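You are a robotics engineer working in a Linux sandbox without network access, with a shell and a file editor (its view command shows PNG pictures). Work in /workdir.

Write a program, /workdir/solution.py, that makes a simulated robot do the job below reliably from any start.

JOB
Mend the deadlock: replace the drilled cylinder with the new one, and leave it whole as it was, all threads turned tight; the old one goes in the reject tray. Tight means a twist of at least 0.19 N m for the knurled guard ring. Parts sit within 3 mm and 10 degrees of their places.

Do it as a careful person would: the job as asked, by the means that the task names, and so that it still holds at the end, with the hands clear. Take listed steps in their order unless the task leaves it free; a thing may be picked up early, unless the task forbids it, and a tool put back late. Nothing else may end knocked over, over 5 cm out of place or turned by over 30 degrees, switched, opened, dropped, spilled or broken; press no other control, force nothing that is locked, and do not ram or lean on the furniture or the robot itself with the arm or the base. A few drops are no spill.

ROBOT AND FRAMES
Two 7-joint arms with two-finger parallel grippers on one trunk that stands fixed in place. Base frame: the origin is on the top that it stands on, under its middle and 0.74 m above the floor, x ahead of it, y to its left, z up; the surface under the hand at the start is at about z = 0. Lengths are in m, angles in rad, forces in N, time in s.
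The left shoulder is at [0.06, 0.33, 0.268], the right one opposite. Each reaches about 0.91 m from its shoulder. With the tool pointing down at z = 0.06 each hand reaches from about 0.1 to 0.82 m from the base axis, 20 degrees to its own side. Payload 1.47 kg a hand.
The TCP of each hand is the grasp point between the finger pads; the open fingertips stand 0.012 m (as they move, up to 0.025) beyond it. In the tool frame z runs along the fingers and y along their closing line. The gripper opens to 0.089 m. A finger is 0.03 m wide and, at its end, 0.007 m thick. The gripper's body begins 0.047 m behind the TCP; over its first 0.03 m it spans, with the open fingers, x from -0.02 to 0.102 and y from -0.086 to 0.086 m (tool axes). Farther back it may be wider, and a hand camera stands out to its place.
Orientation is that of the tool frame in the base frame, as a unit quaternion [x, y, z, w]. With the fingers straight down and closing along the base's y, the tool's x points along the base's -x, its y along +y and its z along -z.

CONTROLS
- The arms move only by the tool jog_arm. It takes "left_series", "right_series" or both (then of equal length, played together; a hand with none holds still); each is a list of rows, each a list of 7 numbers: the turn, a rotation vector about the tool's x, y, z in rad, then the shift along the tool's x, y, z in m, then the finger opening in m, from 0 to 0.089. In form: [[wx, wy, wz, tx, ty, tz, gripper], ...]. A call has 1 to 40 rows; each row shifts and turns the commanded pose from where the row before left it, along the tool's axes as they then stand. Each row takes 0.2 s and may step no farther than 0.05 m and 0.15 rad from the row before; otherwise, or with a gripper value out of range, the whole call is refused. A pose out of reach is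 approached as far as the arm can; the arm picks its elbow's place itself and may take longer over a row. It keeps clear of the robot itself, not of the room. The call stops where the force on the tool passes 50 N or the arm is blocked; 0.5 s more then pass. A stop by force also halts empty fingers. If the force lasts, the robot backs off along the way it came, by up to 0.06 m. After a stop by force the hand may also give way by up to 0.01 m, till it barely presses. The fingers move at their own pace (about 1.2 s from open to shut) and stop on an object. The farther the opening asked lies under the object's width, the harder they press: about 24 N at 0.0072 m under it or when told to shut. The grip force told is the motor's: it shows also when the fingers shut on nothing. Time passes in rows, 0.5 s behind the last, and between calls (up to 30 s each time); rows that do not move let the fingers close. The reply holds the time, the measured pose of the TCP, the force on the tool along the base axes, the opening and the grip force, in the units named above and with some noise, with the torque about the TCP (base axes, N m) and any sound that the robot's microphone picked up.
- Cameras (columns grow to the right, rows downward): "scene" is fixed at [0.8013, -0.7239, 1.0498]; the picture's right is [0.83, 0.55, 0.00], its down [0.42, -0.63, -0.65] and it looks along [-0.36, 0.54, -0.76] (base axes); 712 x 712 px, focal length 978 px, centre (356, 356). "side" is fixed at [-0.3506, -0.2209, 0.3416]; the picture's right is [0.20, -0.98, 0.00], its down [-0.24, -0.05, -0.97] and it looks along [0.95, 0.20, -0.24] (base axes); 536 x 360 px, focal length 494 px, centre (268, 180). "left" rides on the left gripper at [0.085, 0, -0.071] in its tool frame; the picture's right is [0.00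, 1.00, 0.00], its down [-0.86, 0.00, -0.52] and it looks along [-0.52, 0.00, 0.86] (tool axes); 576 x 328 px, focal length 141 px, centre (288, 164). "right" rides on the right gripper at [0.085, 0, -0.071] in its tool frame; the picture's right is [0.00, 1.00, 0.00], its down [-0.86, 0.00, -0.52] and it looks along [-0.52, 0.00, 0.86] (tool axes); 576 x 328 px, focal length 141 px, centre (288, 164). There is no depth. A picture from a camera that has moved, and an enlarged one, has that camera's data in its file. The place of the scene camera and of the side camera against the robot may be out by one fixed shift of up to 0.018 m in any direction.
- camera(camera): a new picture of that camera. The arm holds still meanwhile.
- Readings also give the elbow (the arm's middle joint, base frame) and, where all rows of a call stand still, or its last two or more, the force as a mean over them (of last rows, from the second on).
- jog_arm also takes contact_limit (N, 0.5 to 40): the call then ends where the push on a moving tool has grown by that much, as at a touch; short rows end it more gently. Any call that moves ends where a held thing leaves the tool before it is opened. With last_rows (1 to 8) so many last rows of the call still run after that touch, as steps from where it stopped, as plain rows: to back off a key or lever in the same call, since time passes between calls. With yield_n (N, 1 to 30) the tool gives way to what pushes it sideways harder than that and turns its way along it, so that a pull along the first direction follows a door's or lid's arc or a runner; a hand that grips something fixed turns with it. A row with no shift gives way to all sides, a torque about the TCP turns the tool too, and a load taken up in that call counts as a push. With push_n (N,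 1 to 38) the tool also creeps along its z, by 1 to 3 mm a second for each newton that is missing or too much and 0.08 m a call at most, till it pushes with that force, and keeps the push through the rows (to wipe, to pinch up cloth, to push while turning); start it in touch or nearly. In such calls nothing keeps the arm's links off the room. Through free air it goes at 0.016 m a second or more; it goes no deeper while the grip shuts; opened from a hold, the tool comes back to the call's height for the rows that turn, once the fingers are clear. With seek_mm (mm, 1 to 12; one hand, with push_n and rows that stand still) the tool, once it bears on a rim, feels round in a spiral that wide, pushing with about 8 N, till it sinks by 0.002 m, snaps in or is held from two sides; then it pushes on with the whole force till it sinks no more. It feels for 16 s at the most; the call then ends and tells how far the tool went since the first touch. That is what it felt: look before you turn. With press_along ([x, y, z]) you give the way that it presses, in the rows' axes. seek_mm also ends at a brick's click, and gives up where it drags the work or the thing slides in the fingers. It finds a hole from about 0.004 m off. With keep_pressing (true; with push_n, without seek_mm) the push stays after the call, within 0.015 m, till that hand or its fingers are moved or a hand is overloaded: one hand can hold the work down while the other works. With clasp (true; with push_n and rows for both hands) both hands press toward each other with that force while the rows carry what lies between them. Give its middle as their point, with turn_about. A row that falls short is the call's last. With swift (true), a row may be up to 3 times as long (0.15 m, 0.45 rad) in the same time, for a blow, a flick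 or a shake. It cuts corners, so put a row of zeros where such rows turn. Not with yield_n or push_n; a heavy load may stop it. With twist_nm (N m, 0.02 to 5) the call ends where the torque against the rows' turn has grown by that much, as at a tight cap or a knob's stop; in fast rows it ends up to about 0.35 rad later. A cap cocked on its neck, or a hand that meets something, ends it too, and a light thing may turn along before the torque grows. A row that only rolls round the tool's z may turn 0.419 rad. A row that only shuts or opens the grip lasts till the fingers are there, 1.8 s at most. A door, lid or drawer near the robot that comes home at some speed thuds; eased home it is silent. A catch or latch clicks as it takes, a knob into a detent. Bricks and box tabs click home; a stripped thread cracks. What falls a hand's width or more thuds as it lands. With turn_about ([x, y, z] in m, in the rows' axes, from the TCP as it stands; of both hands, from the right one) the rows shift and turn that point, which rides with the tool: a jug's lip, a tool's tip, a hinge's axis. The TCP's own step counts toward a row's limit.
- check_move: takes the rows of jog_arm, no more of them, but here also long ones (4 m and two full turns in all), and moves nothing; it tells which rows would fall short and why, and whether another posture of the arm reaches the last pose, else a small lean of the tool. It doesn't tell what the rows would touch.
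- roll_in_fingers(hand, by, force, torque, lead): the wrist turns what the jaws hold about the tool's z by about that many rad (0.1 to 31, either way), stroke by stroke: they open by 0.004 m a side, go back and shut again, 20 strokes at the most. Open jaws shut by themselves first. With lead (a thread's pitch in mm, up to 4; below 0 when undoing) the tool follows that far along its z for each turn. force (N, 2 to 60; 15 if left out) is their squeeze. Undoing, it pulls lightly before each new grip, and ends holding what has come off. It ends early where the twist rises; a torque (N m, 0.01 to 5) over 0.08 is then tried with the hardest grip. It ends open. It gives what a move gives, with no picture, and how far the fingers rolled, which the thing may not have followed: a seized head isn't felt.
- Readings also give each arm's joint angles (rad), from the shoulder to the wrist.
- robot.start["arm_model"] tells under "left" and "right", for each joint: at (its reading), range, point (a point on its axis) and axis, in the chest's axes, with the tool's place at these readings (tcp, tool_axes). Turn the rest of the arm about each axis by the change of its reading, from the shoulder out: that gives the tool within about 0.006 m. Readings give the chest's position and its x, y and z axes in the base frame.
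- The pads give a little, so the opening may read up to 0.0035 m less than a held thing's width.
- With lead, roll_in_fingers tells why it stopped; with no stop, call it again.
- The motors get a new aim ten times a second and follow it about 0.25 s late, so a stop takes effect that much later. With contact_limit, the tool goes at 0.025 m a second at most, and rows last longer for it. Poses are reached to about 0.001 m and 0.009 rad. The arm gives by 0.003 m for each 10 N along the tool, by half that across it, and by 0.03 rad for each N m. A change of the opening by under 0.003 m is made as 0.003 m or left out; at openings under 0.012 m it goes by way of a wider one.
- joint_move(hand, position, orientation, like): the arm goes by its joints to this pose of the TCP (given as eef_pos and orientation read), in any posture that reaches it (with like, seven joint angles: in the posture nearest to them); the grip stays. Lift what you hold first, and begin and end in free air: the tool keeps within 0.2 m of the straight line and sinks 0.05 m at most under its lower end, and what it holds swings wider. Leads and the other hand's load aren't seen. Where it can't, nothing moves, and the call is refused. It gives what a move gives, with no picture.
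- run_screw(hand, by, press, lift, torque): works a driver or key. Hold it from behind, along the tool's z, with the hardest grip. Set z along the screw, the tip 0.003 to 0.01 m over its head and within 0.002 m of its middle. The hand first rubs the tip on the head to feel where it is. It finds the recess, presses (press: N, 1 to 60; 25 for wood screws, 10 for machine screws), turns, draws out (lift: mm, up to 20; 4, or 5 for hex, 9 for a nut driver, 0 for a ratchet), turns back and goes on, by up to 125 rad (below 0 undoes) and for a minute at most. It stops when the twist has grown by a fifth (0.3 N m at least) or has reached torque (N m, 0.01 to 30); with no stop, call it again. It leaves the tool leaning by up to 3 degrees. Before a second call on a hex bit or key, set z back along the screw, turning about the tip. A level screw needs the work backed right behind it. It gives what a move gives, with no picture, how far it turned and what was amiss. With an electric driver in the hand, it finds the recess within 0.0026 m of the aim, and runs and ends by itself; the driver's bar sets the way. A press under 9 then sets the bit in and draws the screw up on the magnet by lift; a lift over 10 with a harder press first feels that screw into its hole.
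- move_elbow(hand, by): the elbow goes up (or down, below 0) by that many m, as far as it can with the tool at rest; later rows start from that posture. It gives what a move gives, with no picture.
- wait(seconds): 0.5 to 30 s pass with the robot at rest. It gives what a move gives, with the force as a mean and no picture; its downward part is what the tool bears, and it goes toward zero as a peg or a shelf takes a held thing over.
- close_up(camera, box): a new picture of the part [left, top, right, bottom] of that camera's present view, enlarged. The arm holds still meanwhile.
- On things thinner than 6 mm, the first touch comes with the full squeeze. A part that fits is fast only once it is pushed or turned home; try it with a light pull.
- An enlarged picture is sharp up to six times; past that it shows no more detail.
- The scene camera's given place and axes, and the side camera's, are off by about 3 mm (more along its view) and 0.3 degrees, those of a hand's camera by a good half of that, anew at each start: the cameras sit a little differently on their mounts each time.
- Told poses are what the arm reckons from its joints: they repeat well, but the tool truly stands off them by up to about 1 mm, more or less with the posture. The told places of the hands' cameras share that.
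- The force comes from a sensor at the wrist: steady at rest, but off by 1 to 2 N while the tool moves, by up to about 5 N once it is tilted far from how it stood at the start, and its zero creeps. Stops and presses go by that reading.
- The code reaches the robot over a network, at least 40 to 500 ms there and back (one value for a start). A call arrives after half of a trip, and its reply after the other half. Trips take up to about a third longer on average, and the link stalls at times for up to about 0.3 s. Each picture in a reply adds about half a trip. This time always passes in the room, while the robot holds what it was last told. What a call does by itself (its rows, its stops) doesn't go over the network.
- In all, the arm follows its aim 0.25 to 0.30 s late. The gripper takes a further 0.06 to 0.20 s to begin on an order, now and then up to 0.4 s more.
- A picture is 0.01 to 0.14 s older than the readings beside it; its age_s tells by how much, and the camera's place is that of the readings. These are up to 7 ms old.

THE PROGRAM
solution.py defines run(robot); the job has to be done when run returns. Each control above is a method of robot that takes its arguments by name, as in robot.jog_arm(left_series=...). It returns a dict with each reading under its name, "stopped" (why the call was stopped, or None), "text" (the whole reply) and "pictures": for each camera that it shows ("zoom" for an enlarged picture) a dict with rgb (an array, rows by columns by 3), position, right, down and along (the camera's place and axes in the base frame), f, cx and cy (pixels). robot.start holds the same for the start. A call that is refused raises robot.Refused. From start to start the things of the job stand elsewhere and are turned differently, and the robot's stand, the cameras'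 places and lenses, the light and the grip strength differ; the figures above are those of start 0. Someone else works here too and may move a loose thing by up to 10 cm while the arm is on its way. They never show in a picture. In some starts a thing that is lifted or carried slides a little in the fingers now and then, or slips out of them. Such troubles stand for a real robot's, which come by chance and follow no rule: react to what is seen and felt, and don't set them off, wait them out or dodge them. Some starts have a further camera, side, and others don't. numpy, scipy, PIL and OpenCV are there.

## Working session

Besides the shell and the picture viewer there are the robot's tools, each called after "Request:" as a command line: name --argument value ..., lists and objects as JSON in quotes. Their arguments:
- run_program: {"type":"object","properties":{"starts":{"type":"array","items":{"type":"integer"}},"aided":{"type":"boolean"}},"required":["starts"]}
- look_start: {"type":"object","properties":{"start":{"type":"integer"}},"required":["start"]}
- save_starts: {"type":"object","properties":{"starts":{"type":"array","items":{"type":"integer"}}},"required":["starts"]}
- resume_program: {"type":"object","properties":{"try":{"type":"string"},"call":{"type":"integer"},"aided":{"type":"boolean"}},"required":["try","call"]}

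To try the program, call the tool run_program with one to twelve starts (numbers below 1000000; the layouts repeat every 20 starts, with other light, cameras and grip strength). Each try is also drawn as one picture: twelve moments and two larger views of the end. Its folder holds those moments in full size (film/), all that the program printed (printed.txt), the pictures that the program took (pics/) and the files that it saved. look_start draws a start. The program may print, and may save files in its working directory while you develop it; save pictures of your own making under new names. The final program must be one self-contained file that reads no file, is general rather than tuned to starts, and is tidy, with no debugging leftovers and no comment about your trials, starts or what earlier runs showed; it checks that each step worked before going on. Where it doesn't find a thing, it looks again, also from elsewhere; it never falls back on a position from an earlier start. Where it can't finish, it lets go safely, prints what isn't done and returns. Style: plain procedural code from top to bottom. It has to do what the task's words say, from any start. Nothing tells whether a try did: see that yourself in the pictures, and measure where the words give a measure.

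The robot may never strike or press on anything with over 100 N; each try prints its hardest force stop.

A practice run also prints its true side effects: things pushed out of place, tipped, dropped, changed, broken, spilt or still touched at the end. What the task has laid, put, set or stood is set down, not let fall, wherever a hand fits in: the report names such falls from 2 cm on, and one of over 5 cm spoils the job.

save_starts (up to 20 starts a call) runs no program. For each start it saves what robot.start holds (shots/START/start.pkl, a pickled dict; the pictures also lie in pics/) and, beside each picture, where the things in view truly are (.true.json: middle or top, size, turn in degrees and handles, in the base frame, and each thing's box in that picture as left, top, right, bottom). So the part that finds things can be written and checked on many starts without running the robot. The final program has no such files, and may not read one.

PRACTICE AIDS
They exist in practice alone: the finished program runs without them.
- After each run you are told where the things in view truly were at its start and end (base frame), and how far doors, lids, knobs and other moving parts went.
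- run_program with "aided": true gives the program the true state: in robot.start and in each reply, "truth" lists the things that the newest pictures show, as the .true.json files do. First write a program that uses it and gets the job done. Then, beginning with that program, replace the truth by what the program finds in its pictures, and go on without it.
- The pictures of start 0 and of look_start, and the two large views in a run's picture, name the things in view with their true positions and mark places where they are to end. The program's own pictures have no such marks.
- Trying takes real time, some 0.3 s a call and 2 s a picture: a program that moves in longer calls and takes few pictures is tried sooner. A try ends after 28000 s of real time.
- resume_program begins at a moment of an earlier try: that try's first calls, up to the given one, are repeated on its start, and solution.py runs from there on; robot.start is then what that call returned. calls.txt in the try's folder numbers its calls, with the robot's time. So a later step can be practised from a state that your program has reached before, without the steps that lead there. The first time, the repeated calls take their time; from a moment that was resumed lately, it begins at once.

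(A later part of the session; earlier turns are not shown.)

```bash
cd /workdir; for s in 0 1 4 7 9 10 12 13 15 16 18 19; do echo == $s; grep -E '^the |LOOK_AROUND|Traceback|heard|sound' runs/011_start$s/printed.txt | cut -c1-150; done; echo; awk '/BRING new cylinder lock/{p=1} p' runs/011_start4/printed.txt | head -70 | cut -c1-200
```

```text
== 0
   0.0 LOOK_AROUND [458.6 -47.    0. ] 0.33
the fingers did not find the collar; trying again
 176.2 LOOK_AROUND [624.2 -48.9   7.5] 0.14
the collar slipped out of the fingers; trying again
 207.7 LOOK_AROUND [ 532.1 -179.2    7.5] 0.14
the guard ring is home and bore 0.71 N m
the deadlock is mended
== 1
   0.0 LOOK_AROUND [ 266.2 -215.     0. ] 0.33
the guard ring is home and bore 0.78 N m
the deadlock is mended
== 4
   0.0 LOOK_AROUND [ 363.4 -274.4    0. ] 0.33
the guard ring slipped out of the fingers; trying again
 109.8 LOOK_AROUND [ 441.7 -354.9   14.7] 0.14
 134.1 LOOK_AROUND [ 400.  -307.5   63.5] 0.04
the new cylinder slipped out of the fingers; trying again
 223.5 LOOK_AROUND [ 336.2 -333.6   64. ] 0.14
 236.2 LOOK_AROUND [ 328.8 -379.1   17.8] 0.04
the fingers met something on their way to the new cylinder; trying again
 258.3 LOOK_AROUND [ 327.9 -380.2   17.1] 0.04
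the fingers met something on their way to the new cylinder; trying again
 280.2 LOOK_AROUND [ 328.4 -380.3   17.4] 0.04
the fingers met something on their way to the new cylinder; trying again
 301.8 LOOK_AROUND [ 327.8 -380.2   17. ] 0.04
the fingers met something on their way to the new cylinder; trying again
 323.5 LOOK_AROUND [ 327.9 -380.2   17.1] 0.04
the fingers met something on their way to the new cylinder; trying again
 345.3 LOOK_AROUND [ 327.9 -380.4   17.4] 0.04
the fingers met something on their way to the new cylinder; trying again
 367.4 LOOK_AROUND [ 327.9 -380.1   17.1] 0.04
the fingers met something on their way to the new cylinder; trying again
 389.1 LOOK_AROUND [ 327.9 -380.    17. ] 0.04
the fingers met something on their way to the new cylinder; trying again
 411.0 LOOK_AROUND [ 328. -380.   17.] 0.04
the fingers met something on their way to the new cylinder; trying again
 432.8 LOOK_AROUND [ 327.8 -380.1   17.2] 0.04
the fingers met something on their way to the new cylinder; trying again
 455.4 LOOK_AROUND [ 328.3 -380.3   17.5] 0.04
the fingers met something on their way to the new cylinder; trying again
the new cylinder could not be brought to the lock; not done: put the new cylinder in, put the collar back, screw the guard ring tight
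== 7
   0.0 LOOK_AROUND [ 290.3 -206.5    0. ] 0.33
the guard ring is home and bore 0.80 N m
the deadlock is mended
== 9
   0.0 LOOK_AROUND [ 347.6 -294.7    0. ] 0.33
 215.7 LOOK_AROUND [ 353.6 -283.3   60.5] 0.14
the guard ring is home and bore 0.82 N m
the deadlock is mended
== 10
   0.0 LOOK_AROUND [244.  192.8   0. ] 0.33
the new cylinder slipped out of the fingers; trying again
 198.3 LOOK_AROUND [167.5  65.8  20. ] 0.14
 211.1 LOOK_AROUND [118.   73.4  17.6] 0.04
the fingers did not find the new cylinder; trying again
 238.4 LOOK_AROUND [118.   74.4  17.6] 0.04
 250.0 LOOK_AROUND [118.   74.4  17.6] 0.14
 264.7 LOOK_AROUND [ 63.9 157.9  16.9] 0.04
 303.0 LOOK_AROUND [399.9 148.9  14.5] 0.04
the guard ring is home and bore 0.51 N m
the deadlock is mended
== 12
   2.7 LOOK_AROUND [265.2 258.4   0. ] 0.33
the collar slipped out of the fingers; trying again
the guard ring is home and bore 0.75 N m
the deadlock is mended
== 13
   0.0 LOOK_AROUND [237.2 156.2   0. ] 0.33
the fingers did not find the new cylinder; trying again
 170.6 LOOK_AROUND [182.3 -36.8  20. ] 0.14
 281.6 LOOK_AROUND [250.9 150.8  59. ] 0.14
 302.1 LOOK_AROUND [252.4 151.7  70.2] 0.04
the guard ring is home and bore 0.48 N m
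the deadlock is mended
== 15
   0.0 LOOK_AROUND [244.9 142.    0. ] 0.33
the collar slipped out of the fingers; trying again
the guard ring is home and bore 0.86 N m
the deadlock is mended
== 16
   0.0 LOOK_AROUND [ 270.7 -217.6    0. ] 0.33
the guard ring is home and bore 0.70 N m
the deadlock is mended
== 18
   2.9 LOOK_AROUND [266.5 243.7   0. ] 0.33
the guard ring slipped out of the fingers; trying again
 209.7 LOOK_AROUND [248.8 249.   59. ] 0.14
the guard ring is home and bore 0.89 N m
the deadlock is mended
== 19
   3.6 LOOK_AROUND [250.7 153.1   0. ] 0.33
the guard ring is home and bore 0.69 N m
the deadlock is mended

 206.6 BRING new cylinder lock
 206.6    plan_grip [ 260.  -422.9   50. ] wrist -0.60 lean 0.00
 209.5   fit glance new cylinder s=0.69 [ 259.6 -423.    20.3] dir 0.0 tilt 0.0 ERR [0.8 0.3 0.3] yaw -148.0 tilt 0 n=489 0.2s
 209.5    colour new cylinder 0.35 True
 209.5   fit keyway_turn keyway s=0.52 [ 259.8 -422.8   40. ] dir -146.0 tilt 90.0 ERR [ 1.   0.5 20. ] yaw -148.0 tilt 0 n=79 0.0s
 209.5 PICK new cylinder lock
 209.5    plan_grip [ 259.5 -422.9   50. ] wrist -0.60 lean 0.00
 211.2  jog r 1  [ 260.  -422.1  115.2] F [-0.4, -0.7, 0.6] Tz 0.01 w 0.0484 0.0 q7 0.745 
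 214.7  jog r 14 {'contact_limit': 6} [ 260.4 -422.2   49.1] F [-0.6, -0.5, 0.7] Tz 0.01 w 0.0484 0.0 q7 0.752 
 216.1  jog r 1  [ 260.3 -422.2   49. ] F [-0.7, -0.3, 0.8] Tz 0.0 w 0.0292 27.9 q7 0.752 
 217.4 INSERT new cylinder
 220.0  jog r 13  [ 335.9 -333.7  117.4] F [-0.5, -0.9, 0.7] Tz 0.0 w 0.0137 0.0 q7 -0.082 stopped in row 10 (right hand): the held thing left the tool
the new cylinder slipped out of the fingers; trying again
 221.2  jog r 1  [ 335.9 -333.5  117.3] F [-0.6, -0.7, 0.5] Tz 0.01 w 0.0295 0.2 q7 -0.079 
 222.1  jog r 1  [ 335.5 -333.2  125.5] F [-0.5, -0.7, 0.4] Tz 0.01 w 0.0295 0.1 q7 -0.079 
 222.1    plan_grip [ 336.2 -333.6   94. ] wrist 0.20 lean 0.00
 223.5  jog r 1  [ 336.7 -333.7  123.8] F [-0.6, -0.5, 0.5] Tz 0.01 w 0.0887 0.1 q7 -0.059 
 223.5   fit glance new cylinder s=0.16 [ 372.  -324.2   86.1] dir 0.0 tilt 0.0 ERR [45.  55.8 70.1] yaw -105.0 tilt 90 n=489 0.1s
 223.5 LOOK_AROUND [ 336.2 -333.6   64. ] 0.14
 236.2   fit spot_part new cylinder s=0.40 [ 328.8 -379.1   17.8] dir 163.8 tilt 89.1 ERR [1.8 0.9 1.8] yaw -105.0 tilt 90 n=1197 1.9s
 236.2 LOOK_AROUND [ 328.8 -379.1   17.8] 0.04
 247.4   fit study new cylinder s=0.48 [ 327.9 -380.2   17.1] dir 165.2 tilt 91.2 ERR [ 0.9 -0.2  1.1] yaw -105.0 tilt 90 n=982 1.6s
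 247.4    colour new cylinder 0.38 True
 247.4   fit keyway_turn keyway s=0.25 [ 349.5 -384.2   17.5] dir -83.1 tilt 90.0 ERR [22.5 -4.2  1.5] yaw -105.0 tilt 90 n=79 0.0s
 247.4 PICK new cylinder lock
 247.4    plan_grip [ 333.6 -381.7   31.1] wrist -0.07 lean -0.40
 255.9  jog r 17 {'contact_limit': 6} [ 333.5 -381.6   71.7] F [-0.6, -0.8, 1.7] Tz -0.05 w 0.0488 0.0 q7 0.045 stopped in row 11 (right hand): the force on the tool changed by as much as was asked
the fingers met something on their way to the new cylinder; trying again
 257.1  jog r 1  [ 333.5 -381.6   71.7] F [-0.4, -1.0, 0.7] Tz -0.06 w 0.0648 0.0 q7 0.045 
 258.3 LOOK_AROUND [ 327.9 -380.2   17.1] 0.04
 269.7   fit study new cylinder s=0.46 [ 328.4 -380.3   17.4] dir 166.4 tilt 86.9 ERR [ 1.4 -0.3  1.4] yaw -105.0 tilt 90 n=982 1.0s
 269.7    colour new cylinder 0.39 True
 269.7   fit keyway_turn keyway s=0.30 [ 349.7 -384.3   16.3] dir -76.6 tilt 90.0 ERR [22.7 -4.3  0.3] yaw -105.0 tilt 90 n=79 0.0s
 269.7 PICK new cylinder lock
 269.7    plan_grip [ 334.1 -381.7   31.1] wrist -0.05 lean -0.40
 277.7  jog r 17 {'contact_limit': 6} [ 333.5 -381.1   71.6] F [-0.5, -0.5, 1.7] Tz -0.06 w 0.0491 0.2 q7 0.04 stopped in row 11 (right hand): the force on the tool changed by as much as was asked
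the fingers met something on their way to the new cylinder; trying again
 278.9  jog r 1  [ 333.5 -381.1   71.5] F [-0.6, -0.8, 0.8] Tz -0.05 w 0.0652 0.2 q7 0.042 
 280.2 LOOK_AROUND [ 328.4 -380.3   17.4] 0.04
 291.6   fit study new cylinder s=0.44 [ 327.8 -380.2   17. ] dir -15.1 tilt 88.7 ERR [ 0.8 -0.2  1. ] yaw -105.0 tilt 90 n=982 1.1s
 291.6    colour new cylinder 0.38 True
 291.6   fit keyway_turn keyway s=0.17 [ 346.8 -384.7   17.5] dir -162.6 tilt 90.0 ERR [19.8 -4.7  1.5] yaw -105.0 tilt 90 n=79 0.0s
 291.6 PICK new cylinder lock
 291.6    plan_grip [ 333.6 -381.8   31.1] wrist -0.08 lean -0.40
 299.4  jog r 17 {'contact_limit': 6} [ 333.6 -381.4   71.8] F [-0.9, -0.7, 1.9] Tz -0.05 w 0.0488 0.3 q7 0.058 stopped in row 11 (right hand): the force on the tool changed by as much as was asked
the fingers met something on their way to the new cylinder; trying again
 300.6  jog r 1  [ 333.6 -381.4   71.7] F [-0.6, -0.7, 0.6] Tz -0.05 w 0.0648 0.1 q7 0.058 
 301.8 LOOK_AROUND [ 327.8 -380.2   17. ] 0.04
 313.3   fit study new cylinder s=0.46 [ 327.9 -380.2   17.1] dir -15.1 tilt 89.3 ERR [ 0.9 -0.2  1.1] yaw -105.0 tilt 90 n=982 1.0s
 313.3    colour new cylinder 0.38 True
 313.3   fit keyway_turn keyway s=0.25 [ 348.6 -387.1   17.3] dir -75.7 tilt 90.0 ERR [21.6 -7.1  1.3] yaw -105.0 tilt 90 n=79 0.0s
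 313.3 PICK new cylinder lock
 313.3    plan_grip [ 333.6 -381.8   31.1] wrist -0.08 lean -0.40
 321.0  jog r 17 {'contact_limit': 6} [ 333.1 -381.8   71.5] F [-1.0, -0.9, 2.1] Tz -0.06 w 0.0488 0.0 q7 0.058 stopped in row 11 (right hand): the force on the tool changed by as much as was asked
the fingers met something on their way to the new cylinder; trying again
 322.3  jog r 1  [ 333.1 -381.8   71.4] F [-0.6, -0.7, 0.5] Tz -0.05 w 0.0648 0.1 q7 0.058 
 323.5 LOOK_AROUND [ 327.9 -380.2   17.1] 0.04
 335.0   fit study new cylinder s=0.44 [ 327.9 -380.4   17.4] dir -14.4 tilt 89.1 ERR [ 0.9 -0.4  1.4] yaw -105.0 tilt 90 n=982 1.2s
 335.0    colour new cylinder 0.38 True
 335.0   fit keyway_turn keyway s=0.22 [ 348.  -387.4   17.7] dir -78.2 tilt 90.0 ERR [21.  -7.4  1.7] yaw -105.0 tilt 90 n=79 0.0s
 335.0 PICK new cylinder lock
 335.0    plan_grip [ 333.5 -381.9   31.1] wrist -0.06 lean -0.40
 342.9  jog r 17 {'contact_limit': 6} [ 334.1 -381.8   72. ] F [-0.8, -1.0, 1.9] Tz -0.06 w 0.0488 0.1 q7 0.065 stopped in row 11 (right hand): the force on the tool changed by as much as was asked
the fingers met something on their way to the new cylinder; trying again
 344.1  jog r 1  [ 334.1 -381.8   71.9] F [-0.6, -0.7, 0.5] Tz -0.05 w 0.0648 0.0 q7 0.061 
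 345.3 LOOK_AROUND [ 327.9 -380.4   17.4] 0.04
 356.7   fit study new cylinder s=0.46 [ 327.9 -380.1   17.1] dir 165.3 tilt 91.1 ERR [ 0.9 -0.1  1.1] yaw -105.0 tilt 90 n=982 1.4s
 356.7    colour new cylinder 0.38 True
 356.7   fit keyway_turn keyway s=0.24 [ 349.2 -386.2   17.5] dir -93.8 tilt 90.0 ERR [22.2 -6.2  1.5] yaw -105.0 tilt 90 n=79 0.0s
 356.7 PICK new cylinder lock
```

View /workdir/runs/011_start4/film.png

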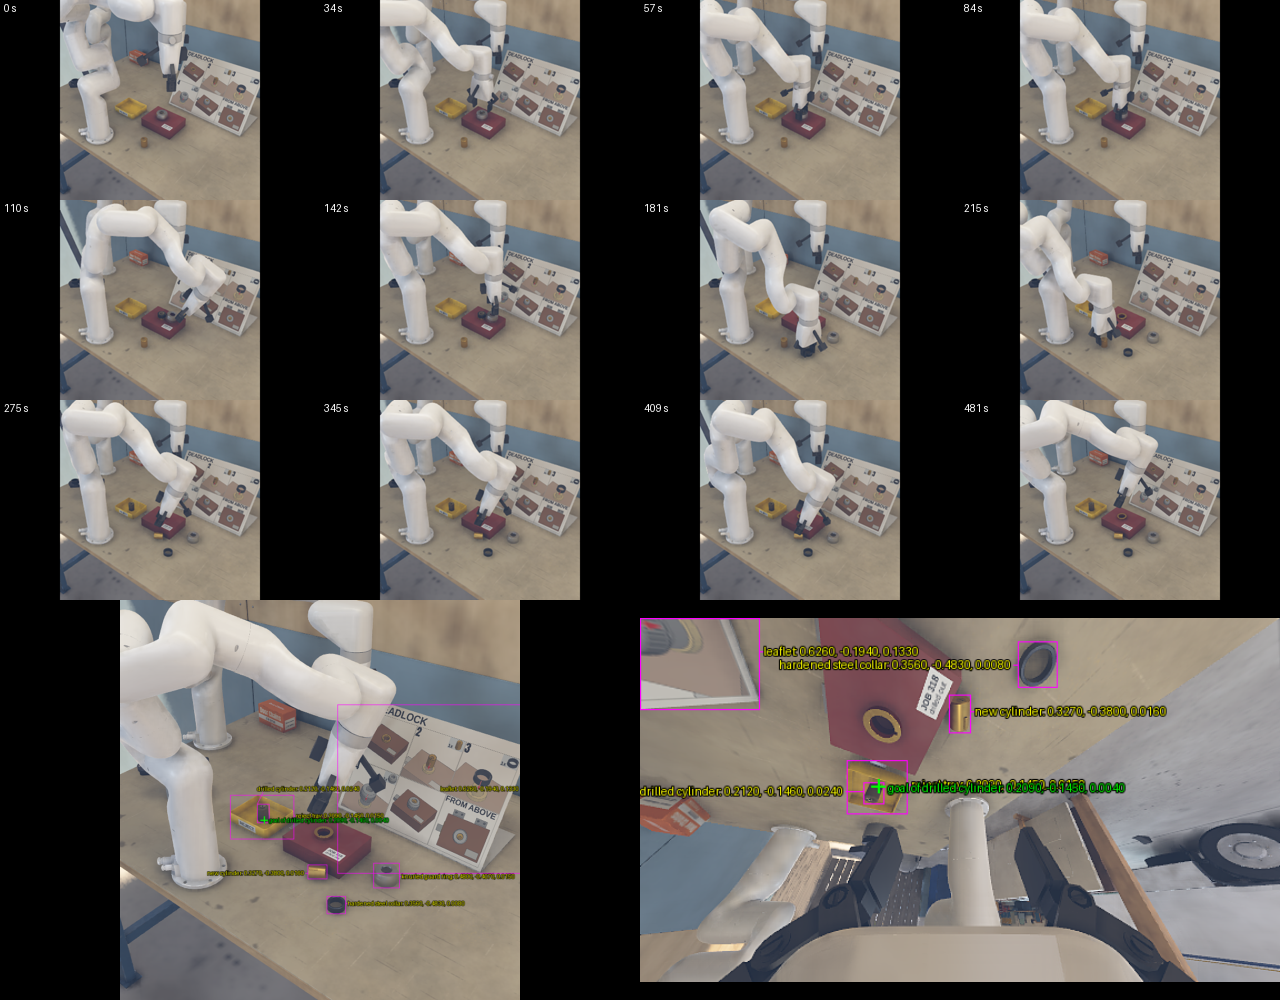

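```bash
cd /workdir && f() { awk -v a=$2 -v b=$3 '{t=$1+0} ($1 ~ /^[0-9.]+$/){on=(t>=a&&t<=b)} on' runs/011_start$1/printed.txt | grep -v 'jog . 1  ' | cut -c1-210; }; echo == 4; f 4 100 165; echo == 10; f 10 185 385
```

```text
== 4
 100.4  jog r 2 {'contact_limit': 20} [ 354.6 -283.4  112.3] F [-0.2, -0.4, -2.2] Tz 0.0 w 0.0556 27.8 q7 -2.276 
 100.4 SET_DOWN guard ring bench
 100.4    plan_release [ 480.  -408.    25.2] wrist 2.20 lean 0.00
 102.3  jog r 9  [ 441.8 -354.9   84.2] F [-0.4, -0.2, -0.4] Tz 0.0 w 0.0412 0.2 q7 -2.246 stopped in row 6 (right hand): the held thing left the tool
the guard ring slipped out of the fingers; trying again
 104.7    plan_grip [ 447.2 -360.2   28.6] wrist -0.69 lean -0.50
 109.8   fit glance guard ring s=0.09 [ 454.2 -336.4   23. ] dir 0.0 tilt 0.0 ERR [ 55.2 -29.4 -40. ] yaw -136.0 tilt 10 n=489 0.1s
 109.8 LOOK_AROUND [ 441.7 -354.9   14.7] 0.14
 122.1   fit spot_part guard ring s=0.66 [ 400.  -307.5   63.5] dir -36.4 tilt 8.9 ERR [ 1.  -0.5  0.5] yaw -136.0 tilt 10 n=69368 7.0s
 122.1    plan_grip [ 400.  -307.5   75.5] wrist -0.70 lean 0.00
 134.1   fit glance guard ring s=0.35 [ 400.7 -308.    63. ] dir 0.0 tilt 0.0 ERR [ 1.7 -1.   0. ] yaw -136.0 tilt 10 n=489 0.1s
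 134.1 LOOK_AROUND [ 400.  -307.5   63.5] 0.04
 145.6   fit study guard ring s=0.73 [ 399.8 -307.1   63.3] dir -32.7 tilt 9.8 ERR [ 0.8 -0.1  0.3] yaw -136.0 tilt 10 n=1963 1.3s
 145.6 PICK guard ring bench
 145.6    plan_grip [ 399.8 -307.1   75.3] wrist -0.64 lean 0.00
 154.1  jog r 9 {'contact_limit': 6} [ 399.7 -307.    75.7] F [-0.2, -0.6, 0.3] Tz 0.0 w 0.076 0.1 q7 0.682 
 156.7 SET_DOWN guard ring bench
 156.7    plan_release [ 478.3 -406.3   26.9] wrist -0.60 lean 0.18
 159.1   fit check_hold guard ring s=0.55 [ 480.  -407.1   59.4] dir -47.1 tilt 0.5 ERR [ 1.  -1.1  0.4] yaw -149.0 tilt 0 n=132 0.1s
 159.1   fit check_hold guard ring s=0.55 [ 480.  -407.1   59.5] dir -52.5 tilt 0.1 ERR [ 1.  -1.1  0.5] yaw -149.0 tilt 0 n=1188 0.1s
 159.1    check_hold news 0.6 hold [-0.3 -0.2 12.8] tilt 10.2
 162.2  jog r 10 {'contact_limit': 3} [ 479.3 -406.7   27.2] F [-0.3, -0.7, -1.8] Tz 0.02 w 0.0547 28.2 q7 0.805 stopped in row 10 (right hand): the force on the tool changed by as much as was asked
== 10
 190.3  jog l 13 {'contact_limit': 6} [166.8  65.7  50.6] F [0.0, -0.2, 0.1] Tz 0.01 w 0.0484 0.1 q7 2.11 
 193.9  jog l 3  [167.3  65.2 108.2] F [-0.2, 0.0, -0.2] Tz 0.0 w 0.0137 0.0 q7 2.07 stopped in row 3 (left hand): the held thing left the tool
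the new cylinder slipped out of the fingers; trying again
 196.5    plan_grip [167.5  65.8  50. ] wrist 2.30 lean 0.00
 198.3   fit glance new cylinder s=0.10 [151.1  56.1   0.9] dir 0.0 tilt 0.0 ERR [ 33.1 -17.9 -15.1] yaw 82.0 tilt 90 n=489 0.1s
 198.3 LOOK_AROUND [167.5  65.8  20. ] 0.14
 211.1   fit spot_part new cylinder s=0.57 [118.   73.4  17.6] dir -8.7 tilt 87.6 ERR [ 0.  -0.6  1.6] yaw 82.0 tilt 90 n=1026 1.9s
 211.1 LOOK_AROUND [118.   73.4  17.6] 0.04
 224.3   fit study new cylinder s=0.52 [118.   74.4  17.6] dir -7.6 tilt 87.0 ERR [0.  0.4 1.6] yaw 82.0 tilt 90 n=982 1.4s
 224.3    colour new cylinder 0.41 True
 224.3   fit keyway_turn keyway s=0.17 [98.5 77.5 16.5] dir 3.9 tilt 90.0 ERR [-19.5   3.5   0.5] yaw 82.0 tilt 90 n=79 0.0s
 224.3 PICK new cylinder lock
 224.3    plan_grip [119.2  74.2  29.5] wrist 1.21 lean -0.10
 233.2  jog l 18 {'contact_limit': 6} [119.7  74.5  29.9] F [-0.1, -0.4, 0.2] Tz 0.0 w 0.0488 0.2 q7 0.904 
the fingers did not find the new cylinder; trying again
 238.4 LOOK_AROUND [118.   74.4  17.6] 0.04
 250.0   fit study new cylinder s=0.08 [130.1  43.1  11.6] dir -179.7 tilt 88.8 ERR [  67.1 -113.9   -2.4] yaw -148.0 tilt 90 n=982 2.2s
 250.0 LOOK_AROUND [118.   74.4  17.6] 0.14
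 264.7   fit spot_part new cylinder s=0.56 [ 63.9 157.9  16.9] dir 122.0 tilt 91.5 ERR [0.9 0.9 2.9] yaw -148.0 tilt 90 n=972 1.6s
 264.7 LOOK_AROUND [ 63.9 157.9  16.9] 0.04
 277.4   fit study new cylinder s=0.51 [ 64.5 156.8  14.6] dir 121.8 tilt 89.3 ERR [ 1.5 -0.2  0.6] yaw -148.0 tilt 90 n=982 1.1s
 277.4    colour new cylinder 0.38 True
 277.4   fit keyway_turn keyway s=0.18 [ 53.7 173.6  14.9] dir -6.0 tilt 90.0 ERR [-9.3 16.6  0.9] yaw -148.0 tilt 90 n=79 0.0s
 277.4 PICK new cylinder lock
 277.4    plan_grip [ 66.1 154.2  29.7] wrist 0.52 lean -0.20
 288.0  jog l 17 {'contact_limit': 6} [ 66.4 154.1  29.7] F [0.1, -0.2, 0.0] Tz 0.01 w 0.0488 0.0 q7 0.199 
 291.4 INSERT new cylinder
 291.4 SET_DOWN new cylinder bench
 291.4    plan_release [401.4 152.2  29.8] wrist 1.59 lean -0.19
 295.6   fit check_hold new cylinder s=0.50 [399.5 148.4  60.8] dir -116.4 tilt 90.2 ERR [-1.5 -1.6  1.8] yaw -27.0 tilt 91 n=132 0.1s
 295.6   fit check_hold new cylinder s=0.66 [400.2 149.7  62.1] dir -116.4 tilt 93.9 ERR [-0.8 -0.3  3.1] yaw -27.0 tilt 91 n=1188 0.1s
 295.6    check_hold news 2.4 hold [-0.5  0.1 14.6] tilt -104.4
 299.5  jog l 11 {'contact_limit': 3} [401.2 151.8  30.5] F [0.3, -0.4, -1.8] Tz 0.01 w 0.0293 28.4 q7 1.189 stopped in row 11 (left hand): the force on the tool changed by as much as was asked
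 303.0 LOOK_AROUND [399.9 148.9  14.5] 0.04
 315.6   fit study new cylinder s=0.55 [399.6 148.7  17.4] dir 62.7 tilt 92.8 ERR [-1.4 -0.3  3.4] yaw -26.0 tilt 90 n=982 1.0s
 315.6    colour new cylinder 0.37 True
 315.6   fit keyway_turn keyway s=0.28 [388.2 131.3  18.4] dir 61.8 tilt 90.0 ERR [-12.8 -17.7   4.4] yaw -26.0 tilt 90 n=79 0.0s
 315.6 PICK new cylinder lock
 315.6    plan_grip [396.1 142.   31.4] wrist -1.54 lean -0.50
 323.8  jog l 17 {'contact_limit': 6} [395.2 142.7  30.3] F [0.1, -0.5, -0.8] Tz 0.02 w 0.0488 0.0 q7 -0.721 
 327.0 INSERT new cylinder
 327.0 SET_DOWN new cylinder bench
 327.0    plan_release [331.4 -15.4  30. ] wrist -1.23 lean 0.95
 330.2   fit check_hold new cylinder s=0.53 [323.9 -28.5 116.6] dir -126.2 tilt 4.3 ERR [-1.1  0.5  4.6] yaw 12.0 tilt 7 n=132 0.2s
 330.2   fit check_hold new cylinder s=0.72 [324.  -28.9 113.4] dir -124.5 tilt 7.4 ERR [-1.   0.1  1.4] yaw 12.0 tilt 7 n=1188 0.2s
 330.2   fit keyway_turn keyway s=0.86 [322.5 -30.9 133.2] dir 13.0 tilt 90.0 ERR [-2.5 -1.9 21.2] yaw 12.0 tilt 7 n=79 0.0s
 330.2    check_hold news 8.3 hold [ 0.3 -0.5 17.6] tilt 61.9
 336.1  jog l 20 {'contact_limit': 3} [331.3 -15.2  32.1] F [-0.2, -1.7, 0.4] Tz -0.03 w 0.0293 27.8 q7 -2.646 stopped in row 20 (left hand): the force on the tool changed by as much as was asked
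 339.5    plan_grip [324.  -27.8  50. ] wrist -1.90 lean 0.00
 342.3   fit glance new cylinder s=0.63 [325.  -25.2  21.3] dir 0.0 tilt 0.0 ERR [-0.8 -0.7  1.3] yaw 8.0 tilt 0 n=489 0.1s
 342.3    colour new cylinder 0.37 True
 342.3   fit keyway_turn keyway s=0.69 [325.7 -24.8  40. ] dir 8.8 tilt 90.0 ERR [-0.  -0.3 20. ] yaw 8.0 tilt 0 n=79 0.0s
 342.3 PICK new cylinder lock
 342.3    plan_grip [325.7 -24.9  50. ] wrist -2.00 lean 0.00
 348.2  jog l 13 {'contact_limit': 6} [325.8 -24.   49.7] F [-0.2, -0.3, -0.4] Tz 0.02 w 0.0488 0.0 q7 -1.969 
 351.4 INSERT new cylinder
 359.1   fit check_hold new cylinder s=0.73 [251.1 198.8  88.5] dir 168.6 tilt 0.4 ERR [-0.4 -1.1  0.5] yaw -91.0 tilt 0 n=132 0.1s
 359.1   fit check_hold new cylinder s=0.73 [251.1 198.8  88.5] dir 147.6 tilt 0.5 ERR [-0.4 -1.2  0.5] yaw -91.0 tilt 0 n=1188 0.1s
 359.1   fit keyway_turn keyway s=0.87 [251.1 198.9 108.5] dir -89.6 tilt 90.0 ERR [-0.4 -1.1 20.5] yaw -91.0 tilt 0 n=79 0.0s
 359.1    check_hold news 1.4 hold [ 0.6  0.5 28.8] tilt -0.2
 363.6  jog l 7 {'contact_limit': 5} [250.  198.5  79.5] F [0.4, -0.5, -1.9] Tz 0.03 w 0.0293 27.6 q7 1.977 stopped in row 7 (left hand): the force on the tool changed by as much as was asked
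 366.4    plan_grip [250.5 199.2  80.4] wrist 2.20 lean 0.00
 368.1   fit glance new cylinder s=0.72 [250.3 200.3  51.5] dir 0.0 tilt 0.0 ERR [-0.2  0.4  1.5] yaw -92.0 tilt 0 n=503 0.1s
 368.1    colour new cylinder 0.46 True
 368.1   fit keyway_turn keyway s=0.80 [250.5 200.4  71.5] dir -89.2 tilt 90.0 ERR [ 0.   0.5 21.5] yaw -92.0 tilt 0 n=79 0.0s
 368.1 BRING collar lock
 368.1    plan_grip [299.7  50.1  26.1] wrist 2.20 lean 0.00
 370.7   fit glance collar s=0.72 [299.9  50.6   7.9] dir 0.0 tilt 0.0 ERR [-0.1 -0.4 -0.1] yaw -111.0 tilt 0 n=489 0.1s
 370.7 PICK collar lock
 370.7    plan_grip [299.8  50.5  26.1] wrist 2.20 lean 0.00
 377.5  jog l 18 {'contact_limit': 6} [300.1  50.6  24.9] F [0.2, -0.3, -0.3] Tz 0.03 w 0.0595 0.0 q7 2.344 
 380.8 INSERT collar
 383.3   fit check_hold collar s=0.70 [250.1 199.2  94.5] dir 161.9 tilt 0.2 ERR [ 0.1 -0.8 -0.5] yaw -97.0 tilt 0 n=132 0.2s
 383.3   fit check_hold collar s=0.71 [250.2 199.   94.3] dir 107.3 tilt 0.6 ERR [ 0.2 -1.  -0.7] yaw -97.0 tilt 0 n=1188 0.1s
 383.3    check_hold news 0.7 hold [-0.9  0.2 17.6] tilt 0.1
```

```bash
cd /workdir && f() { awk -v a=$2 -v b=$3 '{t=$1+0} ($1 ~ /^[0-9.]+$/){on=(t>=a&&t<=b)} on' runs/011_start$1/printed.txt | grep -v 'jog . 1  ' | cut -c1-210; }; echo == 13; f 13 155 190; echo ...; f 13 262 365; echo == 9; f 9 205 238; echo == 18; f 18 195 245; echo == 0; f 0 160 240
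```

```text
== 13
 159.0   fit glance new cylinder s=0.67 [182.5 -37.2  20.9] dir 0.0 tilt 0.0 ERR [ 0.  -0.1  0.9] yaw -95.0 tilt 0 n=489 0.1s
 159.0    colour new cylinder 0.32 True
 159.0   fit keyway_turn keyway s=0.70 [182.4 -36.8  40. ] dir -93.0 tilt 90.0 ERR [-0.1  0.4 20. ] yaw -95.0 tilt 0 n=79 0.0s
 159.0 PICK new cylinder lock
 159.0    plan_grip [182.3 -36.8  50. ] wrist 0.20 lean 0.00
 164.4  jog l 13 {'contact_limit': 6} [181.7 -36.4  50. ] F [-0.4, 0.0, 0.3] Tz 0.01 w 0.0497 0.1 q7 0.251 
the fingers did not find the new cylinder; trying again
 169.0    plan_grip [182.3 -36.8  50. ] wrist 0.20 lean 0.00
 170.6   fit glance new cylinder s=0.09 [199.3 -59.1  24.8] dir 0.0 tilt 0.0 ERR [ 94.8 -36.9   4.8] yaw -98.0 tilt 0 n=489 0.1s
 170.6 LOOK_AROUND [182.3 -36.8  20. ] 0.14
 184.8   fit spot_part new cylinder s=0.66 [104.8 -23.4  20. ] dir -69.8 tilt 1.9 ERR [ 0.3 -1.2  0. ] yaw -98.0 tilt 0 n=4599 2.2s
 184.8    plan_grip [110.6 -24.9  49.4] wrist 1.18 lean -0.20
...
 265.1 INSERT guard ring
 267.9   fit check_hold guard ring s=0.71 [250.4 149.1 101.6] dir 36.9 tilt 0.1 ERR [ 0.4 -0.9  0.6] yaw -81.0 tilt 0 n=132 0.1s
 267.9   fit check_hold guard ring s=0.72 [250.4 149.1 101.7] dir -148.6 tilt 0.0 ERR [ 0.4 -0.9  0.7] yaw -81.0 tilt 0 n=1188 0.2s
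 267.9    check_hold news 0.5 hold [ 0.5 -0.2 10.8] tilt -0.2
 271.9  jog l 8 {'contact_limit': 5} [249.8 150.2  84.2] F [-0.5, -0.6, -1.8] Tz 0.01 w 0.0563 28.1 q7 1.171 stopped in row 6 (left hand): the force on the tool changed by as much as was asked
 277.5  jog l 10 {'push_n': 10, 'seek_mm': 3} [250.6 150.3  80.5] F [0.1, -0.8, -2.3] Tz 0.0 w 0.0563 27.8 q7 1.178 the left tool went since the first touch: [-0.0003, 0.0014, -0.002] | stopped in row 10 (left 
 280.1    plan_grip [250.9 150.8  77.1] wrist 1.40 lean 0.00
 281.6   fit glance guard ring s=0.29 [254.4 153.7  67.8] dir 0.0 tilt 0.0 ERR [ 2.4  1.7 -2.2] yaw -79.0 tilt 11 n=503 0.1s
 281.6 LOOK_AROUND [250.9 150.8  59. ] 0.14
 294.2   fit spot_part guard ring s=0.67 [252.4 151.7  70.2] dir 38.6 tilt 11.4 ERR [ 0.4 -0.3  0.2] yaw -79.0 tilt 11 n=68126 6.1s
 294.2    plan_grip [252.4 151.7  82.2] wrist -1.72 lean 0.00
 302.1   fit glance guard ring s=0.30 [254.  151.6  65.8] dir 0.0 tilt 0.0 ERR [ 2.  -0.4 -4.2] yaw -79.0 tilt 11 n=503 0.1s
 302.1 LOOK_AROUND [252.4 151.7  70.2] 0.04
 313.6   fit study guard ring s=0.77 [252.3 151.5  69.8] dir 38.9 tilt 11.5 ERR [ 0.3 -0.5 -0.2] yaw -79.0 tilt 11 n=1977 1.7s
 313.6 PICK guard ring lock
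 313.6    plan_grip [252.3 151.5  81.8] wrist 1.43 lean 0.00
 319.5  jog l 7 {'contact_limit': 6} [252.1 151.7  81.9] F [-0.3, -0.5, 0.0] Tz 0.01 w 0.076 0.0 q7 1.271 
 322.3 INSERT guard ring
 322.3 SET_DOWN guard ring bench
 322.3    plan_release [247.3 -26.4  27.5] wrist 1.41 lean 0.20
 325.3   fit check_hold guard ring s=0.65 [250.6 -26.1  61. ] dir 112.0 tilt 0.2 ERR [-0.4 -0.1 -0. ] yaw -101.0 tilt 1 n=132 0.1s
 325.3   fit check_hold guard ring s=0.70 [250.8 -26.1  61.2] dir -177.5 tilt 0.9 ERR [-0.2 -0.1  0.2] yaw -101.0 tilt 1 n=1188 0.1s
 325.3    check_hold news 0.6 hold [ 0.3 -0.5 13.5] tilt 11.5
 329.1  jog l 11 {'contact_limit': 3} [248.2 -25.6  27.3] F [-0.5, -0.7, -1.9] Tz 0.03 w 0.0563 28.1 q7 2.016 stopped in row 11 (left hand): the force on the tool changed by as much as was asked
 332.3    plan_grip [250.9 -24.2  25.2] wrist 1.60 lean 0.00
 333.8   fit glance guard ring s=0.70 [251.2 -24.8  14.6] dir 0.0 tilt 0.0 ERR [ 0.2 -0.8 -0.4] yaw -101.0 tilt 0 n=489 0.1s
 333.8 PICK guard ring lock
 333.8    plan_grip [251.3 -24.7  25.2] wrist 1.60 lean 0.00
 340.2  jog l 18 {'contact_limit': 6} [251.1 -24.5  25.4] F [-0.4, -0.2, 0.1] Tz 0.01 w 0.076 0.1 q7 1.791 
 343.2 INSERT guard ring
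 345.6   fit check_hold guard ring s=0.68 [249.6 148.7 102.5] dir -137.5 tilt 0.1 ERR [-0.4 -0.3 -0.5] yaw -83.0 tilt 0 n=132 0.1s
 345.6   fit check_hold guard ring s=0.68 [249.8 148.9 102.6] dir -133.5 tilt 0.3 ERR [-0.2 -0.1 -0.4] yaw -83.0 tilt 0 n=1188 0.1s
 345.6    check_hold news 0.6 hold [-0.1 -0.2 11.1] tilt -0.4
 349.4  jog l 8 {'contact_limit': 5} [250.  149.6  83.5] F [-0.2, -0.2, -2.2] Tz 0.01 w 0.0553 27.8 q7 1.367 stopped in row 7 (left hand): the force on the tool changed by as much as was asked
 355.9  jog l 10 {'push_n': 10, 'seek_mm': 3} [250.2 149.4  73.2] F [0.6, -1.4, -3.6] Tz -0.04 w 0.0547 28.1 q7 1.346 the left tool went since the first touch: [-0.0005, 0.0005, -0.0083] | stopped in row 10 (le
 359.3    plan_grip [249.9 149.3  77.1] wrist 1.60 lean 0.00
 360.8   fit glance guard ring s=0.69 [250.3 149.5  63.6] dir 0.0 tilt 0.0 ERR [ 0.3 -0.5  0.6] yaw -87.0 tilt 0 n=503 0.1s
 360.8 SCREW_DOWN
== 9
 207.4   fit check_hold collar s=0.62 [ 353.2 -282.5   94.2] dir -44.2 tilt 0.3 ERR [-0.8 -0.5 -0.8] yaw -45.0 tilt 0 n=132 0.3s
 207.4   fit check_hold collar s=0.64 [ 353.  -282.7   93.8] dir 31.7 tilt 0.8 ERR [-1.  -0.7 -1.2] yaw -45.0 tilt 0 n=1188 0.3s
 207.4    check_hold news 0.5 hold [-0.3 -0.2 20.1] tilt 0.1
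 211.6  jog r 6 {'contact_limit': 5} [ 353.8 -283.2   79.7] F [-0.1, 0.2, 0.8] Tz 0.0 w 0.0385 28.3 q7 -0.81 stopped in row 6 (right hand): the force on the tool changed by as much as was asked
 214.2    plan_grip [ 353.6 -283.3   79.1] wrist 0.80 lean 0.00
 215.7   fit glance collar s=0.50 [ 353.7 -283.3   60.3] dir 0.0 tilt 0.0 ERR [-0.3 -0.3 -0.7] yaw -50.0 tilt 0 n=503 0.2s
 215.7 LOOK_AROUND [ 353.6 -283.3   60.5] 0.14
 229.0   fit spot_part collar s=0.57 [ 354.3 -283.6   62.5] dir -151.0 tilt 10.5 ERR [ 0.3 -0.6  1.5] yaw -50.0 tilt 0 n=34691 5.5s
 229.0    plan_grip [ 354.3 -283.6   79.1] wrist 0.35 lean 0.00
== 18
 195.7   fit glance guard ring s=0.54 [151.7  99.1  15.1] dir 0.0 tilt 0.0 ERR [0.7 0.1 0.1] yaw 133.0 tilt 0 n=489 0.2s
 195.7 PICK guard ring lock
 195.7    plan_grip [151.8  99.3  25.2] wrist -0.70 lean 0.00
 201.6  jog l 18 {'contact_limit': 6} [152.3  99.4  25.2] F [0.2, 0.2, 0.0] Tz 0.0 w 0.076 0.2 q7 -0.668 
 204.4 INSERT guard ring
 206.8  jog l 9  [248.6 249.3 112.7] F [-0.1, 0.3, -0.6] Tz -0.01 w 0.0407 0.0 q7 -0.497 stopped in row 9 (left hand): the held thing left the tool
the guard ring slipped out of the fingers; trying again
 208.9    plan_grip [248.8 249.   77.1] wrist -0.70 lean 0.00
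 209.7   fit glance guard ring s=0.23 [246.5 251.8  45.6] dir 0.0 tilt 0.0 ERR [  3.5  51.8 -13.4] yaw 162.0 tilt 0 n=503 0.2s
 209.7 LOOK_AROUND [248.8 249.   59. ] 0.14
 221.7   fit spot_part guard ring s=0.61 [243.3 201.   59.4] dir -90.0 tilt 1.8 ERR [0.3 1.  0.4] yaw 162.0 tilt 0 n=69242 7.4s
 221.7    plan_grip [243.3 201.   69.9] wrist 2.10 lean 0.00
 230.4   fit glance guard ring s=0.55 [243.5 199.7  58.4] dir 0.0 tilt 0.0 ERR [ 0.5 -0.3 -0.6] yaw 162.0 tilt 0 n=489 0.1s
 230.4 PICK guard ring lock
 230.4    plan_grip [243.6 199.9  69.2] wrist 2.10 lean 0.00
 234.6  jog l 10 {'contact_limit': 6} [243.5 200.3  69.2] F [0.4, 0.3, -0.5] Tz -0.01 w 0.076 0.0 q7 1.682 
 237.4 INSERT guard ring
 238.8   fit check_hold guard ring s=0.62 [250.8 250.4 102.9] dir -60.8 tilt 0.2 ERR [ 0.8  0.4 -0.1] yaw 175.0 tilt 0 n=132 0.1s
 238.8   fit check_hold guard ring s=0.62 [250.8 250.5 102.9] dir -61.8 tilt 0.2 ERR [ 0.8  0.5 -0.1] yaw 175.0 tilt 0 n=1188 0.2s
 238.8    check_hold news 0.6 hold [-0.7  0.5 10.2] tilt 0.1
 242.2  jog l 8 {'contact_limit': 5} [250.  250.5  81.1] F [0.6, 0.4, -2.1] Tz -0.01 w 0.0547 27.8 q7 1.73 stopped in row 7 (left hand): the force on the tool changed by as much as was asked
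== 0
 161.7    plan_grip [450.5 -49.8  80.4] wrist 2.20 lean 0.00
 163.0   fit glance new cylinder s=0.69 [449.9 -49.7  51.7] dir 0.0 tilt 0.0 ERR [-0.2 -0.2  1.7] yaw -1.0 tilt 0 n=503 0.1s
 163.0    colour new cylinder -0.03 True
 163.0   fit keyway_turn keyway s=0.45 [449.7 -49.5  71.7] dir 1.8 tilt 90.0 ERR [-0.4  0.1 21.7] yaw -1.0 tilt 0 n=79 0.0s
 163.0 BRING collar lock
 163.0    plan_grip [624.6 -48.8  26.1] wrist 2.20 lean 0.00
 164.9   fit glance collar s=0.81 [624.7 -49.2   6.3] dir 0.0 tilt 0.0 ERR [ 0.7 -0.2 -1.7] yaw -7.0 tilt 0 n=489 0.1s
 164.9 PICK collar lock
 164.9    plan_grip [624.2 -48.9  26.1] wrist 2.20 lean 0.00
 170.7  jog r 18 {'contact_limit': 6} [624.2 -48.6  25.6] F [-0.3, -0.4, 0.1] Tz 0.0 w 0.0598 0.0 q7 -2.117 
the fingers did not find the collar; trying again
 174.8    plan_grip [624.2 -48.9  26.1] wrist 2.20 lean 0.00
 176.2   fit glance collar s=0.05 [640.  -43.2  27.9] dir 0.0 tilt 0.0 ERR [-62.   -2.2  19.9] yaw -4.0 tilt 0 n=489 0.1s
 176.2 LOOK_AROUND [624.2 -48.9   7.5] 0.14
 186.6   fit spot_part collar s=0.65 [701.8 -40.6   8.6] dir -90.0 tilt 1.5 ERR [-0.2  0.4  0.6] yaw -4.0 tilt 0 n=34677 4.4s
 186.6    plan_grip [700.5 -44.5  28.6] wrist -2.30 lean -0.20
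 192.8   fit glance collar s=0.64 [702.5 -40.9   7.2] dir 0.0 tilt 0.0 ERR [ 0.5  0.1 -0.8] yaw -4.0 tilt 0 n=489 0.2s
 192.8 PICK collar lock
 192.8    plan_grip [701.1 -45.2  28.6] wrist -2.30 lean -0.20
 198.6  jog r 18 {'contact_limit': 6} [701.1 -45.2  28.6] F [-0.2, -0.1, -0.1] Tz -0.01 w 0.0598 0.1 q7 1.972 
 201.2 INSERT collar
 201.2 SET_DOWN collar bench
 201.2    plan_release [ 499.2 -204.1   28.6] wrist -2.19 lean -0.20
 204.3  jog r 12  [ 530.6 -183.1   75.2] F [-0.5, -0.1, -0.2] Tz -0.01 w 0.0248 0.1 q7 1.777 stopped in row 11 (right hand): the held thing left the tool
the collar slipped out of the fingers; trying again
 206.6    plan_grip [ 532.1 -179.2   26.1] wrist -2.10 lean 0.00
 207.7   fit glance collar s=0.07 [ 561.8 -167.   -10.5] dir 0.0 tilt 0.0 ERR [-17.2 -15.  -18.5] yaw -6.0 tilt 0 n=489 0.2s
 207.7 LOOK_AROUND [ 532.1 -179.2    7.5] 0.14
 217.9   fit spot_part collar s=0.64 [ 578.5 -152.4    9.5] dir 0.0 tilt 1.5 ERR [-0.5 -0.4  1.5] yaw -6.0 tilt 0 n=34677 4.9s
 217.9    plan_grip [ 578.5 -152.4   28. ] wrist 2.10 lean 0.00
 224.1   fit glance collar s=0.69 [ 579.1 -152.4    8.1] dir 0.0 tilt 0.0 ERR [ 0.1 -0.4  0.1] yaw -6.0 tilt 0 n=489 0.2s
 224.1 PICK collar lock
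 224.1    plan_grip [ 579.3 -152.5   26.1] wrist 2.10 lean 0.00
 230.0  jog r 18 {'contact_limit': 6} [ 580.8 -153.2   26.3] F [-0.3, -0.6, 0.0] Tz 0.01 w 0.0598 0.1 q7 -2.183 
 232.5 INSERT collar
 234.7   fit check_hold collar s=0.68 [451.7 -49.6  94.9] dir -113.3 tilt 0.4 ERR [ 0.7 -0.6 -0.1] yaw 5.0 tilt 0 n=132 0.2s
 234.7   fit check_hold collar s=0.70 [452.  -49.7  94.7] dir -167.8 tilt 0.7 ERR [ 1.  -0.7 -0.3] yaw 5.0 tilt 0 n=1188 0.2s
 234.7    check_hold news 0.7 hold [ 0.8  0.2 18.8] tilt 0.1
 238.5  jog r 7 {'contact_limit': 5} [452.1 -50.6  79. ] F [-0.5, -0.7, 0.4] Tz 0.01 w 0.0392 23.9 q7 -2.026 stopped in row 7 (right hand): the force on the tool changed by as much as was asked
```

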